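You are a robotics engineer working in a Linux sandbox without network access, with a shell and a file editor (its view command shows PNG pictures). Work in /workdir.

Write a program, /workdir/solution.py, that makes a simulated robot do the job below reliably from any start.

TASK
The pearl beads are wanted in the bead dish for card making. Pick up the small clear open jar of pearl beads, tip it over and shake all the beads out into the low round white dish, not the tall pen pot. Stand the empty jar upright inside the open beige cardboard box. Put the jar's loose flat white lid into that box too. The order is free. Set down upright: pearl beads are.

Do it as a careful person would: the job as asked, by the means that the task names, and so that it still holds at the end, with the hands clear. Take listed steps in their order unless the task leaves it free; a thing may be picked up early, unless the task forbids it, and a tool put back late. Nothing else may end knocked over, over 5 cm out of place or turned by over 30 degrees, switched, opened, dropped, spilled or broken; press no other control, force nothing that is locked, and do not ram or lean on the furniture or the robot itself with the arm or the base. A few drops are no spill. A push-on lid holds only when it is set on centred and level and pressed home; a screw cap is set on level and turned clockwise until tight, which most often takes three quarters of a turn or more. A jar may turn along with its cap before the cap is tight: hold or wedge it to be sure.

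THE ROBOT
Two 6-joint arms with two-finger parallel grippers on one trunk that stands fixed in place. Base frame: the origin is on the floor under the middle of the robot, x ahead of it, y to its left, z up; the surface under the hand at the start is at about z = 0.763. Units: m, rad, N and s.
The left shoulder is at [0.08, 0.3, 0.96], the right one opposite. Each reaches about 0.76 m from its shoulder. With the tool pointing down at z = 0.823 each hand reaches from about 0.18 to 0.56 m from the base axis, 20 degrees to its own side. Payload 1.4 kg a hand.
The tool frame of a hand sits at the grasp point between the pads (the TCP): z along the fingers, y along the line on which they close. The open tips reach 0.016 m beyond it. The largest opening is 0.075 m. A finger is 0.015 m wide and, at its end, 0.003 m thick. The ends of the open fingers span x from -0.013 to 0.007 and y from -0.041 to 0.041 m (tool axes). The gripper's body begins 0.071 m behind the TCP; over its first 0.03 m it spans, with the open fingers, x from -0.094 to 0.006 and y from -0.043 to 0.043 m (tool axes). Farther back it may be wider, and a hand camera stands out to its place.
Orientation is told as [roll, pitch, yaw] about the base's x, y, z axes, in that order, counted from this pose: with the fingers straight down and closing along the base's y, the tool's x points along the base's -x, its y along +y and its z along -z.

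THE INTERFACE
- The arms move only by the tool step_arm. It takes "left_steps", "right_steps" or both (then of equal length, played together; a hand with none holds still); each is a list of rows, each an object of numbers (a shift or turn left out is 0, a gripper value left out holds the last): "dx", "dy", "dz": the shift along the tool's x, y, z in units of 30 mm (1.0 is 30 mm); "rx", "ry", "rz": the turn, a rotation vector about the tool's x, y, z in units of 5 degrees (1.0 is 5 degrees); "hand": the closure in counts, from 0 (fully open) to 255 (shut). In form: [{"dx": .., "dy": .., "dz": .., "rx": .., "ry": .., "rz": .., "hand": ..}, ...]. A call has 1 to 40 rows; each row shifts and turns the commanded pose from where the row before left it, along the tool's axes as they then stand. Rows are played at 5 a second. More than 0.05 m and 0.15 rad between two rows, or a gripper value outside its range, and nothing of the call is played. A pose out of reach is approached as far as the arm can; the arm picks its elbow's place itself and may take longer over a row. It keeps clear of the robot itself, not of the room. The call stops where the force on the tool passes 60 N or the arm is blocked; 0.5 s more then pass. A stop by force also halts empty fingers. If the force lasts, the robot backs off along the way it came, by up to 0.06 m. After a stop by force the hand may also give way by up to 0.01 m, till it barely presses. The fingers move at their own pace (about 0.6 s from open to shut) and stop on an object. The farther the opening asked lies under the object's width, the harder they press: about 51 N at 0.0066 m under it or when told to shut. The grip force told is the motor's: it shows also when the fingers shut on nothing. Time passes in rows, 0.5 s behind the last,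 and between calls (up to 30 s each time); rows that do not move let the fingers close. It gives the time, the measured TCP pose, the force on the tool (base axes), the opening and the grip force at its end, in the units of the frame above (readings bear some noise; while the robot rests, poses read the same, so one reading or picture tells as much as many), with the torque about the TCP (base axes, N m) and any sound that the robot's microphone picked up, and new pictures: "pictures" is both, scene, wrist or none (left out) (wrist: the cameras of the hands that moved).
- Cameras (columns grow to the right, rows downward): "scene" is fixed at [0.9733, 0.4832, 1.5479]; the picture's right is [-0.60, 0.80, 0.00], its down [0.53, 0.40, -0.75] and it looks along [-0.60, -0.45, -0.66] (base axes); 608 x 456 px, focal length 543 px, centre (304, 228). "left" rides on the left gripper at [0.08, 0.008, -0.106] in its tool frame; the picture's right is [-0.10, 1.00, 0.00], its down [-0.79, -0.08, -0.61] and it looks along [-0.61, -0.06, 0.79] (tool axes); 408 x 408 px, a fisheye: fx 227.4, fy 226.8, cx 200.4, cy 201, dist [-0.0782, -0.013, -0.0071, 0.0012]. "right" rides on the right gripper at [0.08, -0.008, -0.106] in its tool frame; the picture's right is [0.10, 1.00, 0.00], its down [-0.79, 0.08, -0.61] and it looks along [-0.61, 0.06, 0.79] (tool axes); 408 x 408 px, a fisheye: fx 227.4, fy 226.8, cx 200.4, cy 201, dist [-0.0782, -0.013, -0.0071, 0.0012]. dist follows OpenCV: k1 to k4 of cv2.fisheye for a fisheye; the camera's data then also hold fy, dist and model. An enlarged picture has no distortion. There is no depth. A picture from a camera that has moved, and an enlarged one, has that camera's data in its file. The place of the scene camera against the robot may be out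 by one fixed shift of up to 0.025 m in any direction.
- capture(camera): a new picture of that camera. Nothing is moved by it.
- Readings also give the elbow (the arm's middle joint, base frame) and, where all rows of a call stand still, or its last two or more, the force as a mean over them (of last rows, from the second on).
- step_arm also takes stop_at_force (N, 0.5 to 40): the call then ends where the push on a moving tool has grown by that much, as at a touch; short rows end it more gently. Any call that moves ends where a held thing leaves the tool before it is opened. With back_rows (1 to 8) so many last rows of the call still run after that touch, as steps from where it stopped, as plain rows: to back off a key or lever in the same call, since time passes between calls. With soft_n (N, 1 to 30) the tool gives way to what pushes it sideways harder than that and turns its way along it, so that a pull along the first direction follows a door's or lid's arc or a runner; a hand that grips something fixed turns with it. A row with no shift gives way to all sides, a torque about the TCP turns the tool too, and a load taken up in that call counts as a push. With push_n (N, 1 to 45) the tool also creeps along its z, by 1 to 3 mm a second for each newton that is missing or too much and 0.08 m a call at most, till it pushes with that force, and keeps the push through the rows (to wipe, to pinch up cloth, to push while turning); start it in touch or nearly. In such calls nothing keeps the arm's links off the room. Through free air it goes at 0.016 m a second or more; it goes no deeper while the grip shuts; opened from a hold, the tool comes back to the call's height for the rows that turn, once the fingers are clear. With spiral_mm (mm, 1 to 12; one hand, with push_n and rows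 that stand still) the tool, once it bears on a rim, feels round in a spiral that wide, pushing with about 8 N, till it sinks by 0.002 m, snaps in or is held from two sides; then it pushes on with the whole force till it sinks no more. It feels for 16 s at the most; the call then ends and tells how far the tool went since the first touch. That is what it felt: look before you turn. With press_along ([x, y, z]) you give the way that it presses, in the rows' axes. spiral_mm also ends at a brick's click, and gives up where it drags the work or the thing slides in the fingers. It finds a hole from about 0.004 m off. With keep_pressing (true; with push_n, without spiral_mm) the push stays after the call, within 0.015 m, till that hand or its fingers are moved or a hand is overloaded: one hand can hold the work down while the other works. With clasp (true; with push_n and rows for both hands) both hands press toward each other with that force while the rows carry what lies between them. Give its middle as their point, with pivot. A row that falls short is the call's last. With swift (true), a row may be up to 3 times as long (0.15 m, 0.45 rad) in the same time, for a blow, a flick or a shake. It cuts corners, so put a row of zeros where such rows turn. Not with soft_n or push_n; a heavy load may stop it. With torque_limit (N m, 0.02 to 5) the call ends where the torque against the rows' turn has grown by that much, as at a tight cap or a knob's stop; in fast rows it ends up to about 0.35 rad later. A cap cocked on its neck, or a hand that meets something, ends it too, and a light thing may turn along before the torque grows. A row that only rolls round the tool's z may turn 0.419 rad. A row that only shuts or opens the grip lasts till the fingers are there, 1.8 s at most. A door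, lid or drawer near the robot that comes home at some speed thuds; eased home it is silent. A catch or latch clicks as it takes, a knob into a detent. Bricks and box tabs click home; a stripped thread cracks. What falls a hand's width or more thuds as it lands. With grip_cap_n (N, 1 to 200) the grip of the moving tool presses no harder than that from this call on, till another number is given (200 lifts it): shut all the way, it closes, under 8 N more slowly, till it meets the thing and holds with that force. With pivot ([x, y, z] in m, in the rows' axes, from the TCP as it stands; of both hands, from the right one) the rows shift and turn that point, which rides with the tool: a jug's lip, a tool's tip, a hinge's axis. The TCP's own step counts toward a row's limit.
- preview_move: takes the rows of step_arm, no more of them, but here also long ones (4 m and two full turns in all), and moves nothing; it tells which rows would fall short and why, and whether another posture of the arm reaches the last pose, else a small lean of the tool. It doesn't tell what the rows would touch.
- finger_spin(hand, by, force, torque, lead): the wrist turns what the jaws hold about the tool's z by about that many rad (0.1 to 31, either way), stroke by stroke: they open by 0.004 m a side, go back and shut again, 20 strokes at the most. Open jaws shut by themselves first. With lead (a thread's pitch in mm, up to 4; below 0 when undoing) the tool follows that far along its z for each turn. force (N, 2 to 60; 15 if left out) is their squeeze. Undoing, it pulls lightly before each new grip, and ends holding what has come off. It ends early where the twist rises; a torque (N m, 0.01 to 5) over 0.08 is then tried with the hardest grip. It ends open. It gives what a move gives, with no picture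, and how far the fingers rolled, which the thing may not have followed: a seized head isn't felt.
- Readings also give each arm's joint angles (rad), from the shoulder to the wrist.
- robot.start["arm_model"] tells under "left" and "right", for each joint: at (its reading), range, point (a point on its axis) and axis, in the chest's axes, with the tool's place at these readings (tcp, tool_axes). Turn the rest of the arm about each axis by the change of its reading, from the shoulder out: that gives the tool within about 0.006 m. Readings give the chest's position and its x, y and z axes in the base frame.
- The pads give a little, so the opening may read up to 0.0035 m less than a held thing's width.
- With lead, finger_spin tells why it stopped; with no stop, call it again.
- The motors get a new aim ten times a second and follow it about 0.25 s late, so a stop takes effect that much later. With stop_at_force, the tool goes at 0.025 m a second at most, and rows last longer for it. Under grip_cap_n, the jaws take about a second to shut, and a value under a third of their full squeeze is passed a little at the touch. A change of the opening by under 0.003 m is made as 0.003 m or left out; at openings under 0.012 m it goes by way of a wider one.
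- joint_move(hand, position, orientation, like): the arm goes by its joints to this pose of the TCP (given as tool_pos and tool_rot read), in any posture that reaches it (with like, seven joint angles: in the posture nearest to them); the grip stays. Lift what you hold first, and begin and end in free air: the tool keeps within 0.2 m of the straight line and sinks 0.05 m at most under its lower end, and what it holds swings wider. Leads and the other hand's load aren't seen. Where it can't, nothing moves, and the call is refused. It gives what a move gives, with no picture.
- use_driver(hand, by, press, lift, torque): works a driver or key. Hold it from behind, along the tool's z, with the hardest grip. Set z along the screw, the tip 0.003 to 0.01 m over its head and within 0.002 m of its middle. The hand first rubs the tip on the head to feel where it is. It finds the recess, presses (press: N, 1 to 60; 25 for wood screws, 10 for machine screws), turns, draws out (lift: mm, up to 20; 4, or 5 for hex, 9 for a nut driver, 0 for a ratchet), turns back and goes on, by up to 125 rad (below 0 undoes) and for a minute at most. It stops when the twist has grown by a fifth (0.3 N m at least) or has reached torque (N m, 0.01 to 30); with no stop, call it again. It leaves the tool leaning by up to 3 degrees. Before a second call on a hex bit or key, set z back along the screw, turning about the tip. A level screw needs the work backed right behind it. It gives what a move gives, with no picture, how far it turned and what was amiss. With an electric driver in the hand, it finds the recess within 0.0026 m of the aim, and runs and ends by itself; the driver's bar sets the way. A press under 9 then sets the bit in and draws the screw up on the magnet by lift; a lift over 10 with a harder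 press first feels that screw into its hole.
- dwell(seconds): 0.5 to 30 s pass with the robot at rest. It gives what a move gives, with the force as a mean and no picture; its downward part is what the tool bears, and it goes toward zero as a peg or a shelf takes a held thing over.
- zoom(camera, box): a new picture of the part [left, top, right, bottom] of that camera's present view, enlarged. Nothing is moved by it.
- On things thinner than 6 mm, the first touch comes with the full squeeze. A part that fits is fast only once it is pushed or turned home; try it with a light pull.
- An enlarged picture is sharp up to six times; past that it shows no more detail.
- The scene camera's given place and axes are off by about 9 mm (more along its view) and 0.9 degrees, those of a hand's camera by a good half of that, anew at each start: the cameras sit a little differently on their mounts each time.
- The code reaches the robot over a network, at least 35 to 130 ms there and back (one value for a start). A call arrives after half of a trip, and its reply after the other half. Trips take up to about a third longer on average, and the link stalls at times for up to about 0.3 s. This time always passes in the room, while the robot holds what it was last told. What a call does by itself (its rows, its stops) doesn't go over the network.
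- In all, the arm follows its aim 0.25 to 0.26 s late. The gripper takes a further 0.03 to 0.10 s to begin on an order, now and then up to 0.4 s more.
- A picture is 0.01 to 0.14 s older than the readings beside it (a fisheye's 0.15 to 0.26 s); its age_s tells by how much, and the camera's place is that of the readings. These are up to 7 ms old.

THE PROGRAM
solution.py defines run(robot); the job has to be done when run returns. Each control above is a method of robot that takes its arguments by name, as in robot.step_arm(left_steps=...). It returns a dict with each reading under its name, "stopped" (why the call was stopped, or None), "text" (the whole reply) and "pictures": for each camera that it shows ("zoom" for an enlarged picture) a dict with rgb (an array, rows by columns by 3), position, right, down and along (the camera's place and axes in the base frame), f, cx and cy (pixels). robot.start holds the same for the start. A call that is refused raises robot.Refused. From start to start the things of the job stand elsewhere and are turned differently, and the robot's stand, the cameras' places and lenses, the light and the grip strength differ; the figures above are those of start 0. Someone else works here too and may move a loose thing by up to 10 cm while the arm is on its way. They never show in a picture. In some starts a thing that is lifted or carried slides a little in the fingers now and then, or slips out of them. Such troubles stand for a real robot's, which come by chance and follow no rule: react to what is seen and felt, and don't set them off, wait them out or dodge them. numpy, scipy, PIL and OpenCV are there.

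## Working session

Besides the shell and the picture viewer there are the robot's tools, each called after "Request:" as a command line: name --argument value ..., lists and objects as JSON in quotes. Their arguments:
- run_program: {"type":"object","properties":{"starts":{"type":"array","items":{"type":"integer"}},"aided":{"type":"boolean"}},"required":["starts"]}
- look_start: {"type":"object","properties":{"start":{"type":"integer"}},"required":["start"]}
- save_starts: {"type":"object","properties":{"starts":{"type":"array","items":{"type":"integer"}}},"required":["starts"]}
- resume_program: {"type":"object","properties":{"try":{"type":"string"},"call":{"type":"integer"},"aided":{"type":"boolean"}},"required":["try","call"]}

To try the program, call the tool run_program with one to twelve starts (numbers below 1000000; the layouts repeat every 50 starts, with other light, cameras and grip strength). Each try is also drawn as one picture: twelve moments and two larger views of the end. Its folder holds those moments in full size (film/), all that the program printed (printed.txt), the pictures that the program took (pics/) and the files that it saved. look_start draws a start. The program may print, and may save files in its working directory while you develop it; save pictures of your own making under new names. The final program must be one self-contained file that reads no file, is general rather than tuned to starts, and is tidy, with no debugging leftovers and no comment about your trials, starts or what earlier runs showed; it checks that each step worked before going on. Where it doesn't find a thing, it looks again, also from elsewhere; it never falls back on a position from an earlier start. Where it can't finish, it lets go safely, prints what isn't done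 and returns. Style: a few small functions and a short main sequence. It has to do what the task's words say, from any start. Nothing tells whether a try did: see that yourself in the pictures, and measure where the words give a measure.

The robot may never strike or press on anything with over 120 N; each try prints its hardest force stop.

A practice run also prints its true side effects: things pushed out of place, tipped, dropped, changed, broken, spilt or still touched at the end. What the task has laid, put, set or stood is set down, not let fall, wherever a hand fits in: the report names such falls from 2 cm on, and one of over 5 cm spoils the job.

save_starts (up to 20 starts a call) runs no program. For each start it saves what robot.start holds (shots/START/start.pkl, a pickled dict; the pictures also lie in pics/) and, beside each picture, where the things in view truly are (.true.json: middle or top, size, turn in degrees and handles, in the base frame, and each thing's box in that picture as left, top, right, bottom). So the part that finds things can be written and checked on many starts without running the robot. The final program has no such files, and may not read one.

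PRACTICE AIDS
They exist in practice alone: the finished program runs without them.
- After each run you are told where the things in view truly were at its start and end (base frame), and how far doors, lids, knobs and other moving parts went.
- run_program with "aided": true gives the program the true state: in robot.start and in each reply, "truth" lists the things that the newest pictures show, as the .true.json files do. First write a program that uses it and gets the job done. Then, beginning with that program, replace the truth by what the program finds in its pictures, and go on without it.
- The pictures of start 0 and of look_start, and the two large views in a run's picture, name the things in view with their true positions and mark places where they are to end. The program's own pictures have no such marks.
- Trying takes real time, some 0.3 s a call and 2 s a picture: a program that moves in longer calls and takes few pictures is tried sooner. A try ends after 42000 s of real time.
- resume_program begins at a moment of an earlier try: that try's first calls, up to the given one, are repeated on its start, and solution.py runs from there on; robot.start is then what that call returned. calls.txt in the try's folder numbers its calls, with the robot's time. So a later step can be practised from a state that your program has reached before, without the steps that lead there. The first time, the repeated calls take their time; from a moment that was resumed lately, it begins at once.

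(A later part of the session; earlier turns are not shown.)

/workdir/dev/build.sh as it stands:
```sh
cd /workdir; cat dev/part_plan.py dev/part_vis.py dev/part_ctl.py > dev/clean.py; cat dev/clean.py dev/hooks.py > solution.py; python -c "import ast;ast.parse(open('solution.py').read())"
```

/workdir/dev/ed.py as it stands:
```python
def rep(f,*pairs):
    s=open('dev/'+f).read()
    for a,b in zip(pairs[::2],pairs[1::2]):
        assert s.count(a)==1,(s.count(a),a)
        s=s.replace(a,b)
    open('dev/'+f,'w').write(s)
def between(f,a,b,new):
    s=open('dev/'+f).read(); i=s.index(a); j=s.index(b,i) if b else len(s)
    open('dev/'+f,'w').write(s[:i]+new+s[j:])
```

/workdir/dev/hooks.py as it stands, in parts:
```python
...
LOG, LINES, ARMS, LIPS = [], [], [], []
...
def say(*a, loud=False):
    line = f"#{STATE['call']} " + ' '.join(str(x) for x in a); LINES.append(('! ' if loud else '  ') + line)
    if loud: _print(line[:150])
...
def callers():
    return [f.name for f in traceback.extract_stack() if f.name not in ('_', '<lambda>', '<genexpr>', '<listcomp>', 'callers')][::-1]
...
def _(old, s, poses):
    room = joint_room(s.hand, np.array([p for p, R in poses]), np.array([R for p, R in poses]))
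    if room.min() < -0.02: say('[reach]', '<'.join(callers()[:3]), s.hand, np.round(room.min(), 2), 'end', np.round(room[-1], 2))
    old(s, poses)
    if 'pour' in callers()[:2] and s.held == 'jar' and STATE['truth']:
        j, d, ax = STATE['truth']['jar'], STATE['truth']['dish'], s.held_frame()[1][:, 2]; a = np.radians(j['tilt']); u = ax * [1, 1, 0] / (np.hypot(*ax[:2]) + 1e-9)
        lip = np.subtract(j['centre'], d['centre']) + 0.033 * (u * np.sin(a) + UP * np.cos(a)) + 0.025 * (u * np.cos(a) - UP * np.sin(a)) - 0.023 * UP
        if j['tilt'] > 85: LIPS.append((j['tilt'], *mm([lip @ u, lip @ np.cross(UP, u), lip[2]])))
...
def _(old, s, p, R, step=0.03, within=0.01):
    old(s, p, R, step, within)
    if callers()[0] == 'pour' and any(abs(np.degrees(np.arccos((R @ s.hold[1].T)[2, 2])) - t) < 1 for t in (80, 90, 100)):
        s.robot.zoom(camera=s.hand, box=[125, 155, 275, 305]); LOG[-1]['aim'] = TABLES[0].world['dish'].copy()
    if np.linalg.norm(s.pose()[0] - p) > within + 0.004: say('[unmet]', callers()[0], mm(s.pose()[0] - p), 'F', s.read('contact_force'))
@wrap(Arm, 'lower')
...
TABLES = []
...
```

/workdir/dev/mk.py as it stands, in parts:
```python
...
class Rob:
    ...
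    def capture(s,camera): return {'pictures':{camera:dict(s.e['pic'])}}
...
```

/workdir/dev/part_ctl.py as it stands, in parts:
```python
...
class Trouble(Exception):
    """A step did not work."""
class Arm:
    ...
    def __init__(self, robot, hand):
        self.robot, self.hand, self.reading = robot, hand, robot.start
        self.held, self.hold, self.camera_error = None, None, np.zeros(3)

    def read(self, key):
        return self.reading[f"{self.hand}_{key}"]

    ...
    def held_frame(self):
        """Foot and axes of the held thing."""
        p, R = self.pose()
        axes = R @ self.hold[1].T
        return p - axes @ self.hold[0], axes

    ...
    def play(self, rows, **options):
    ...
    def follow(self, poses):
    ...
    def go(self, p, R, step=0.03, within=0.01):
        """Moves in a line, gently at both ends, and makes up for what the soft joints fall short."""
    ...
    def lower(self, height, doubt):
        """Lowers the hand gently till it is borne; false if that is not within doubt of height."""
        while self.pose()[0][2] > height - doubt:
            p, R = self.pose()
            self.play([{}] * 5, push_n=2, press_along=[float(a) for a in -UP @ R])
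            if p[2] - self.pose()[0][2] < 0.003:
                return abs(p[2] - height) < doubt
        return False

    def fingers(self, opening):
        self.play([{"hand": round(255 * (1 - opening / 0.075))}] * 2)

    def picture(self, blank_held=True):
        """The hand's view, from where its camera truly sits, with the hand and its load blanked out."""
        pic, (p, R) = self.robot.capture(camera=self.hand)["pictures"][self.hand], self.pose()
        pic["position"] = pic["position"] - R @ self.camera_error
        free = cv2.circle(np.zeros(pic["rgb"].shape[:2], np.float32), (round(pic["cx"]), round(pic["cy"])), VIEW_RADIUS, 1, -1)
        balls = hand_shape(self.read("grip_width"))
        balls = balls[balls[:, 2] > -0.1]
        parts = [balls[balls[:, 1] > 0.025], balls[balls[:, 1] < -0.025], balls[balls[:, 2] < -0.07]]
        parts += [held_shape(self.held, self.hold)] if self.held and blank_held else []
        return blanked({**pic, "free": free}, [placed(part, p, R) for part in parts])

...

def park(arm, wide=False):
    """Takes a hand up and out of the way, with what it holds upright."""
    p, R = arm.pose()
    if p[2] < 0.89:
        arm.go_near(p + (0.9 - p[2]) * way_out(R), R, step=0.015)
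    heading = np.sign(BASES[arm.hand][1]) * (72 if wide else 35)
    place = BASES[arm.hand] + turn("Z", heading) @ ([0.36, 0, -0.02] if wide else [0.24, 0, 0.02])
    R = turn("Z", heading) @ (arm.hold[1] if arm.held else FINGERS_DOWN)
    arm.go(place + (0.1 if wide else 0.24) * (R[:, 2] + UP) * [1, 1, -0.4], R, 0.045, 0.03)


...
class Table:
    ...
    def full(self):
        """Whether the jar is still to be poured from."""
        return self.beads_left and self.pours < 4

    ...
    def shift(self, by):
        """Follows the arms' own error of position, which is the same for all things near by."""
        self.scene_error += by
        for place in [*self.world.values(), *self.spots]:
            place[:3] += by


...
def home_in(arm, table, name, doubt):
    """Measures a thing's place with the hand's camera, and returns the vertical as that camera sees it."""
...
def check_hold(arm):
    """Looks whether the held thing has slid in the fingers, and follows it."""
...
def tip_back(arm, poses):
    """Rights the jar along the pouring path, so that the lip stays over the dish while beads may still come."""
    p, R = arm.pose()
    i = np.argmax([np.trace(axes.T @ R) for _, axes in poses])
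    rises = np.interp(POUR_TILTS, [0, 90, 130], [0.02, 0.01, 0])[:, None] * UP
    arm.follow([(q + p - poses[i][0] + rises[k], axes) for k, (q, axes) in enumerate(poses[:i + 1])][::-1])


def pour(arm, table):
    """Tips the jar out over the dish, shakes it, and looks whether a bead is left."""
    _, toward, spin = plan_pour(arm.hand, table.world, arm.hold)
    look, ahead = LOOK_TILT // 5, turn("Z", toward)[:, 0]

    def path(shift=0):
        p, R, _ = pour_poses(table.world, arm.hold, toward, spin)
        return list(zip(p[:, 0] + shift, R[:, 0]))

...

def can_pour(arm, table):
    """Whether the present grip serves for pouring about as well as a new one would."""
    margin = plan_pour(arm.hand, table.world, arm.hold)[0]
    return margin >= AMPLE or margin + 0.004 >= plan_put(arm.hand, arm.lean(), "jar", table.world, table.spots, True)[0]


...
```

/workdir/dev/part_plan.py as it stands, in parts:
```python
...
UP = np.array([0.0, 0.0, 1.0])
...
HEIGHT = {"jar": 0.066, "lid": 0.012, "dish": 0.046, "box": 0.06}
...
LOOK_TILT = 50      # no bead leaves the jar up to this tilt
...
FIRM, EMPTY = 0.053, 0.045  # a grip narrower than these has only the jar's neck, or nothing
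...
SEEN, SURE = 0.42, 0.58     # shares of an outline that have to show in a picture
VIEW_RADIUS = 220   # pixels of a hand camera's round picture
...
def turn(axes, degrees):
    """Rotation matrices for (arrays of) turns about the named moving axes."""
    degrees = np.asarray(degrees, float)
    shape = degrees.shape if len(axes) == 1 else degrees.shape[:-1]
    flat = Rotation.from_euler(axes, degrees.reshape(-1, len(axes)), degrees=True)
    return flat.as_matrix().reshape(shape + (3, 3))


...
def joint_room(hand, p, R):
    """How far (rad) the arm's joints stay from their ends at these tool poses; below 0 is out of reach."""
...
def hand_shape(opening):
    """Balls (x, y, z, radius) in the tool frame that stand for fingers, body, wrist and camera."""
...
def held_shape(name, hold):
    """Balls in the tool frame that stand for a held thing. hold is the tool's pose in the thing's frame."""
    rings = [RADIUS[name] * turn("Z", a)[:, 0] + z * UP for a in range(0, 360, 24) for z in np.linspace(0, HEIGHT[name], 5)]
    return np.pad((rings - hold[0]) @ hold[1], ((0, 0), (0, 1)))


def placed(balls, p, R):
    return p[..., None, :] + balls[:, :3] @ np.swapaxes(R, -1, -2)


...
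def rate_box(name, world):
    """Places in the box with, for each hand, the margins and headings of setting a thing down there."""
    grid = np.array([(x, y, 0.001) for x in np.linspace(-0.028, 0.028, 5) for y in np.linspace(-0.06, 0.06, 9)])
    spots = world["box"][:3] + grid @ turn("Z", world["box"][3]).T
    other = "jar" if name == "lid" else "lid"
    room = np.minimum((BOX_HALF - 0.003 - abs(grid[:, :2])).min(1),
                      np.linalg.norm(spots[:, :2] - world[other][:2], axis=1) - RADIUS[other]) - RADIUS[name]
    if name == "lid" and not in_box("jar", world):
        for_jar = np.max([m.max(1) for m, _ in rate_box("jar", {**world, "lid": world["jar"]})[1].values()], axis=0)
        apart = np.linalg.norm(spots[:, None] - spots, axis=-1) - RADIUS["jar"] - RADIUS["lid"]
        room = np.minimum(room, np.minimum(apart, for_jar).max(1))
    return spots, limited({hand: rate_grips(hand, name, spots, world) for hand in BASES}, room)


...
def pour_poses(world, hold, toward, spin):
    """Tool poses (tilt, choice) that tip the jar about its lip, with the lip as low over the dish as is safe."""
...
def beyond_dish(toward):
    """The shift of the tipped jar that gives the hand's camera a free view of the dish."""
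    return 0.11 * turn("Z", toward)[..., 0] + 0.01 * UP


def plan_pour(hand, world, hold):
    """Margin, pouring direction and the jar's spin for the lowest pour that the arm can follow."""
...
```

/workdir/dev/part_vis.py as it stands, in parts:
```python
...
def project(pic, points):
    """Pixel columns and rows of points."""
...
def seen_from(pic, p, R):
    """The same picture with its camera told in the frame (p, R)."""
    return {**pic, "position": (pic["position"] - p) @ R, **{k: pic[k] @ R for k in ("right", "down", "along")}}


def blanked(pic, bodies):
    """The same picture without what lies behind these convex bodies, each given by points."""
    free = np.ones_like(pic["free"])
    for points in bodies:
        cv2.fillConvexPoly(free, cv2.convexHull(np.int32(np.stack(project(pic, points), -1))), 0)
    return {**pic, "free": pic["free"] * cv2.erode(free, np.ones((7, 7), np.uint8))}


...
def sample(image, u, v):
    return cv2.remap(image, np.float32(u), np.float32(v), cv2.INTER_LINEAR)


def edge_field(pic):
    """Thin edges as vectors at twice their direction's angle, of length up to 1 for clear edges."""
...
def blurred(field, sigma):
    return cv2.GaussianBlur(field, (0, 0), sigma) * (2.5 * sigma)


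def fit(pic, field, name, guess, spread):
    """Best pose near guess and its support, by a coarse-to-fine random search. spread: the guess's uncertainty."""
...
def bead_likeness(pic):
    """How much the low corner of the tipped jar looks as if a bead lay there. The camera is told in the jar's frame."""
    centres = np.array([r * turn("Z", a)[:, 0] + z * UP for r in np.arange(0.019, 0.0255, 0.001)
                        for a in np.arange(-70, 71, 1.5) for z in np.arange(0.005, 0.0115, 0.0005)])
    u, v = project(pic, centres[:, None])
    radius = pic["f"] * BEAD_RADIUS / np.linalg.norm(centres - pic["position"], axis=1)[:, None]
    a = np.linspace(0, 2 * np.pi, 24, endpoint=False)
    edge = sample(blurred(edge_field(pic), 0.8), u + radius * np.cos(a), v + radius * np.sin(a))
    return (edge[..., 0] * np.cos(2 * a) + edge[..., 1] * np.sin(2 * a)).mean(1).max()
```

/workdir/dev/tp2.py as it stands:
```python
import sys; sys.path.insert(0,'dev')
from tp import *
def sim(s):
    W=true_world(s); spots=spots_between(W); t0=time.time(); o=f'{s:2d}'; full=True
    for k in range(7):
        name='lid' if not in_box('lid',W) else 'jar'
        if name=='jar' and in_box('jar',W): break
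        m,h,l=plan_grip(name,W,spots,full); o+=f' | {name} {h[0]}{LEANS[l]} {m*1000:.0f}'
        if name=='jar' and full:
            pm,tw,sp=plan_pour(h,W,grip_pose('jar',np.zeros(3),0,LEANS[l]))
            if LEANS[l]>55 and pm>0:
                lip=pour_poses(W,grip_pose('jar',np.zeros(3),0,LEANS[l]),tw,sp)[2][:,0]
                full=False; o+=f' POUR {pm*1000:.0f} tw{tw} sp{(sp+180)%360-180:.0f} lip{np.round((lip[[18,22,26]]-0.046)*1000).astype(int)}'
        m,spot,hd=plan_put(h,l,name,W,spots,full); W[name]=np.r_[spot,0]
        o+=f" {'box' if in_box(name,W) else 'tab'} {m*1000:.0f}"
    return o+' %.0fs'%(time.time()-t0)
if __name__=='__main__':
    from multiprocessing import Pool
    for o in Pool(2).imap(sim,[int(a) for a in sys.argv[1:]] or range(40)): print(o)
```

View /workdir/runs/026_start123/two.png

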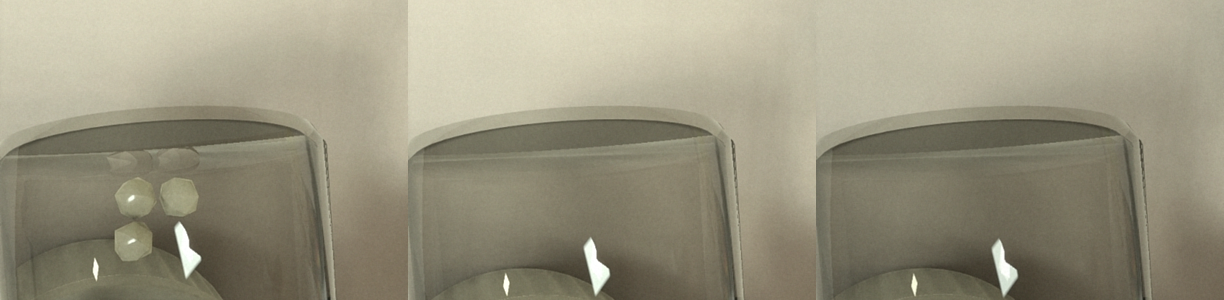

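```bash
cd /workdir && cat > dev/tmp.py <<'E'
exec(open('dev/ed.py').read())
rep('part_plan.py',
'''for x in np.linspace(-0.028, 0.028, 5) for y in np.linspace(-0.06, 0.06, 9)''',
'''for x in np.linspace(-0.036, 0.036, 7) for y in np.linspace(-0.068, 0.068, 11)''')
rep('part_ctl.py',
'''self.held, self.hold, self.camera_error = None, None, np.zeros(3)''',
'''self.held, self.hold, self.camera, self.camera_error = None, None, None, np.zeros(3)''',
'''self.play([{}] * 5, push_n=2''','''self.play([{}] * 10, push_n=2''')
between('part_ctl.py','    def picture(self','def park(',
'''    def picture(self, blank_held=True, around=None):
        """The hand's view, enlarged if asked around a (point, half width in pixels), with hand and load blanked out."""
        p, R = self.pose()
        if around:
            u, v = project(self.camera, (around[0] - p) @ R + self.camera_error)
            box = [int(c + side * around[1]) for side in (-1, 1) for c in (u, v)]
            pic = self.robot.zoom(camera=self.hand, box=box)["pictures"]["zoom"]
        else:
            pic = self.robot.capture(camera=self.hand)["pictures"][self.hand]
        pic["position"] = pic["position"] - R @ self.camera_error
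        free = np.full(pic["rgb"].shape[:2], bool(around), np.float32)
        cv2.circle(free, (round(pic["cx"]), round(pic["cy"])), VIEW_RADIUS, 1, -1)
        balls = hand_shape(self.read("grip_width"))
        balls = balls[balls[:, 2] > -0.1]
        parts = [balls[balls[:, 1] > 0.025], balls[balls[:, 1] < -0.025], balls[balls[:, 2] < -0.07]]
        parts += [held_shape(self.held, self.hold)] if self.held and blank_held else []
        return blanked({**pic, "free": free}, [placed(part, p, R) for part in parts])

    def calibrate(self):
        """Finds how the camera sits on its mount, by the open fingers."""
        self.camera = seen_from(self.robot.capture(camera=self.hand)["pictures"][self.hand], *self.pose())
        pose, share = fit(self.camera, edge_field(self.camera), "fingers", np.zeros(6), [0.005, 0.005, 0.005, 0, 0, 0])
        if share > SEEN:
            self.camera_error = pose[:3]


''')
between('part_ctl.py','def pour(arm','def can_pour',
'''def keep_aim(arm, table):
    """Follows the arm's changing error, by what shows of the dish through the tipped jar."""
    dish = table.world["dish"]
    pic = arm.picture(blank_held=False, around=(dish[:3] + HEIGHT["dish"] * UP, 75))
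    pose, share = fit(pic, edge_field(pic), "dish", np.r_[dish, 0, 0], [0.007, 0.007, 0.004, 0, 0, 0])
    if share > 0.2:
        table.shift(0.35 * (pose[:3] - dish[:3]))


def sees_bead(arm):
    """Whether a bead lies in the low corner of the tipped jar."""
    foot, axes = arm.held_frame()
    pic = arm.picture(blank_held=False, around=(foot + axes @ [0.02, 0, 0.008], 55))
    return bead_likeness(seen_from(pic, foot, axes)) > 0.55


def pour(arm, table):
    """Tips the jar out over the dish, shakes and rocks it, and looks whether a bead is left."""
    _, toward, spin = plan_pour(arm.hand, table.world, arm.hold)

    def path(first, last, shift=0):
        p, R, _ = pour_poses(table.world, arm.hold, toward, spin)
        return [(p[i, 0] + shift, R[i, 0]) for i in np.linspace(first, last, abs(last - first) // 5 + 1, dtype=int) // 5]

    def pose(tilt, shift=0):
        return path(tilt, tilt, shift)[0]

    arm.go(*pose(0, beyond_dish(toward)), 0.02)
    try:
        arm.follow(path(5, LOOK_TILT, beyond_dish(toward)))
        check_hold(arm)
        for doubt in (0.02, 0.007):
            arm.go(*pose(LOOK_TILT, beyond_dish(toward)), 0.012)
            home_in(arm, table, "dish", doubt)
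        if min(joint_room(arm.hand, p, R) for p, R in path(LOOK_TILT, 130)) < 0:
            raise Trouble("the arm can't follow this pour")
        arm.go(*pose(LOOK_TILT), 0.012, 0.004)
        arm.follow(path(LOOK_TILT + 5, 65))
        for tilt in range(70, 131, 5):
            arm.go(*pose(tilt), 0.005, 0.005)
            if 80 <= tilt <= 100:
                keep_aim(arm, table)
        for swing in np.outer([0.01, 0.012], turn("Z", toward)[:, 0]):
            arm.follow([pose(130, swing), pose(130, -swing)] * 3 + [pose(130)])
        clear = 0.005 * UP
        arm.follow(path(125, 75, clear))
        for _ in range(3):  # the last beads need a run-up to get over the jar's shoulder
            arm.follow(path(80, 115, clear))
            arm.follow(path(110, 75, clear))
            check_hold(arm)
            table.beads_left = sees_bead(arm)
            if not table.beads_left:
                break
        table.pours += 1
    finally:
        if arm.read("grip_width") > EMPTY:
            tip_back(arm, path(0, 130))


''')
between('part_vis.py','    a = np.linspace(0, 2 * np.pi, 24',None,
'''    a = np.linspace(0, 2 * np.pi, 24, endpoint=False)
    field = blurred(edge_field(pic), 1.5)
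    edges = np.array([sample(field, u + k * radius * np.cos(a), v + k * radius * np.sin(a)) for k in (0.9, 1.0)])
    return np.minimum(edges[..., 0] * np.cos(2 * a) + edges[..., 1] * np.sin(2 * a), 1).max(0).mean(1).max()
''')
rep('hooks.py',
'''    if callers()[0] == 'pour' and any(abs(np.degrees(np.arccos((R @ s.hold[1].T)[2, 2])) - t) < 1 for t in (80, 90, 100)):
        s.robot.zoom(camera=s.hand, box=[125, 155, 275, 305]); LOG[-1]['aim'] = TABLES[0].world['dish'].copy()
''','',
'''    old(s, poses)
''','''    old(s, poses)
    if callers()[0] == 'pour' and len(poses) == 11: say('pre'); sees_bead(s)
''')
E
python dev/tmp.py && bash dev/build.sh && time python dev/tp2.py 2>&1 | cut -c1-170
```

```text
 0 | lid r26 21 box 22 | jar l57 16 POUR 20 tw-80.42577211490817 sp10 lip[14 16 43] box 10 5s
 1 | lid r46 17 box 18 | jar l57 16 POUR 18 tw89.82380744947467 sp-20 lip[15 22 46] tab 18 | jar r33 17 box 18 8s
 2 | lid l33 21 box 22 | jar l57 16 POUR 19 tw-75.75012597307445 sp15 lip[15 18 45] box 11 7s
 3 | lid r33 21 box 21 | jar l57 16 POUR 20 tw99.33141052529378 sp-10 lip[14 16 43] box 11 5s
 4 | lid r33 21 box 21 | jar l57 16 POUR 18 tw69.6126121265554 sp-20 lip[15 22 46] box 11 5s
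 5 | lid r46 18 box 19 | jar l57 16 POUR 19 tw90.98735810808174 sp-15 lip[15 18 45] box 12 5s
 6 | lid r18 12 box 12 | jar l57 16 POUR 19 tw-109.95902767478066 sp15 lip[15 18 45] tab 18 | jar r33 17 box 18 6s
 7 | lid r26 21 box 21 | jar l57 16 POUR 19 tw61.50500418619633 sp-15 lip[15 18 45] tab 18 | jar r10 20 box 21 8s
 8 | lid r26 21 box 21 | jar l57 16 POUR 20 tw-100.26830579801023 sp10 lip[14 16 43] tab 18 | jar r18 21 box 21 7s
 9 | lid r46 11 box 12 | jar l57 16 POUR 20 tw-78.35104320152833 sp10 lip[14 16 43] tab 14 | jar r33 13 box 14 5s
10 | lid r33 21 box 21 | jar l57 16 POUR 19 tw-93.99047434305899 sp15 lip[15 18 45] box 10 5s
11 | lid r46 17 box 18 | jar l57 16 POUR 20 tw102.13255735489454 sp-10 lip[14 16 43] box 12 4s
12 | lid r26 21 box 21 | jar l57 16 POUR 20 tw77.52830244339077 sp-10 lip[14 16 43] tab 18 | jar r10 20 box 21 8s
13 | lid r26 17 box 17 | jar l57 16 POUR 20 tw77.9141563920375 sp-10 lip[14 16 43] tab 17 | jar r52 16 box 17 5s
14 | lid r26 18 box 19 | jar l57 16 POUR 19 tw83.4333325355762 sp-15 lip[15 18 45] box 10 4s
15 | lid r33 21 box 21 | jar l57 16 POUR 20 tw88.44035173773338 sp-10 lip[14 16 43] box 11 5s
16 | lid r40 16 box 17 | jar l57 16 POUR 19 tw84.66586631336287 sp-15 lip[15 18 45] tab 16 | jar r46 15 box 16 5s
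17 | lid r18 21 box 21 | jar l57 16 POUR 19 tw68.165087136344 sp-15 lip[15 18 45] tab 18 | jar r10 20 box 20 7s
18 | lid r33 21 box 22 | jar l57 16 POUR 19 tw86.3076375752365 sp-15 lip[15 18 45] tab 18 | jar r10 21 box 21 6s
19 | lid r33 21 box 22 | jar l57 16 POUR 20 tw77.7431155917849 sp-10 lip[14 16 43] box 11 5s
20 | lid r18 21 box 21 | jar l57 16 POUR 19 tw-100.44055910310266 sp15 lip[15 18 45] box 15 6s
21 | lid r26 15 box 21 | jar l57 16 POUR 20 tw70.42251079397883 sp-10 lip[14 16 43] box 10 6s
22 | lid l40 19 box 19 | jar l57 16 POUR 20 tw93.26203347739676 sp-10 lip[14 16 43] box 11 5s
23 | lid r40 15 box 16 | jar l57 16 POUR 19 tw88.96646456829576 sp-15 lip[15 18 45] tab 18 | jar r33 18 box 18 6s
24 | lid r26 9 box 9 | jar l57 16 POUR 18 tw100.81013901959872 sp-20 lip[15 22 46] tab 13 | jar r57 12 box 13 5s
25 | lid r26 17 box 17 | jar l57 16 POUR 20 tw75.77223931940254 sp-10 lip[14 16 43] tab 17 | jar r52 16 box 17 6s
26 | lid r46 6 box 7 | jar l57 16 POUR 18 tw-86.33443300609046 sp20 lip[15 22 46] tab 8 | jar r33 7 box 8 6s
27 | lid r26 21 box 21 | jar r57 6 tab 18 | jar l57 16 POUR 20 tw80.31764899835184 sp-10 lip[14 16 43] tab 18 | jar r18 21 box 21 12s
28 | lid r33 19 box 20 | jar l57 16 POUR 18 tw98.9643607478548 sp-20 lip[15 22 46] box 11 4s
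29 | lid r40 18 box 19 | jar l57 16 POUR 19 tw83.22771639062017 sp-15 lip[15 18 45] box 9 5s
30 | lid r33 19 box 20 | jar l57 16 POUR 17 tw77.3000270406881 sp-25 lip[15 25 56] tab 18 | jar r26 19 box 19 5s
31 | lid r26 21 box 21 | jar l57 16 POUR 19 tw67.96195998269746 sp-15 lip[15 18 45] box 9 5s
32 | lid r33 6 box 6 | jar l57 13 POUR 14 tw-92.98496020464333 sp35 lip[17 36 62] tab 5 | jar r57 4 box 5 6s
33 | lid r26 21 box 22 | jar l57 12 POUR 19 tw79.82828783461292 sp-15 lip[15 18 45] box 11 5s
34 | lid r26 21 box 21 | jar r57 16 POUR 18 tw-59.994616791916506 sp20 lip[15 22 46] box 14 5s
35 | lid r40 18 box 19 | jar l57 16 POUR 19 tw-88.60002471514774 sp15 lip[15 18 45] box 9 4s
36 | lid r33 20 box 21 | jar l62 3 POUR 22 tw-89.1250163489018 sp10 lip[14 12 30] box 5 7s
37 | lid r33 8 box 9 | jar l57 16 POUR 19 tw-91.54375765146715 sp15 lip[15 18 45] tab 10 | jar r57 8 box 10 6s
38 | lid r33 21 box 21 | jar l57 16 POUR 17 tw-97.45069889360205 sp25 lip[15 25 56] tab 18 | jar r18 20 box 20 6s
39 | lid r26 19 box 20 | jar r52 16 tab 18 | jar l57 16 POUR 17 tw73.39051738740478 sp-25 lip[15 25 56] tab 18 | jar r26 19 box 19 14s
real	2m5.527s
user	3m30.471s
sys	0m26.979s
```

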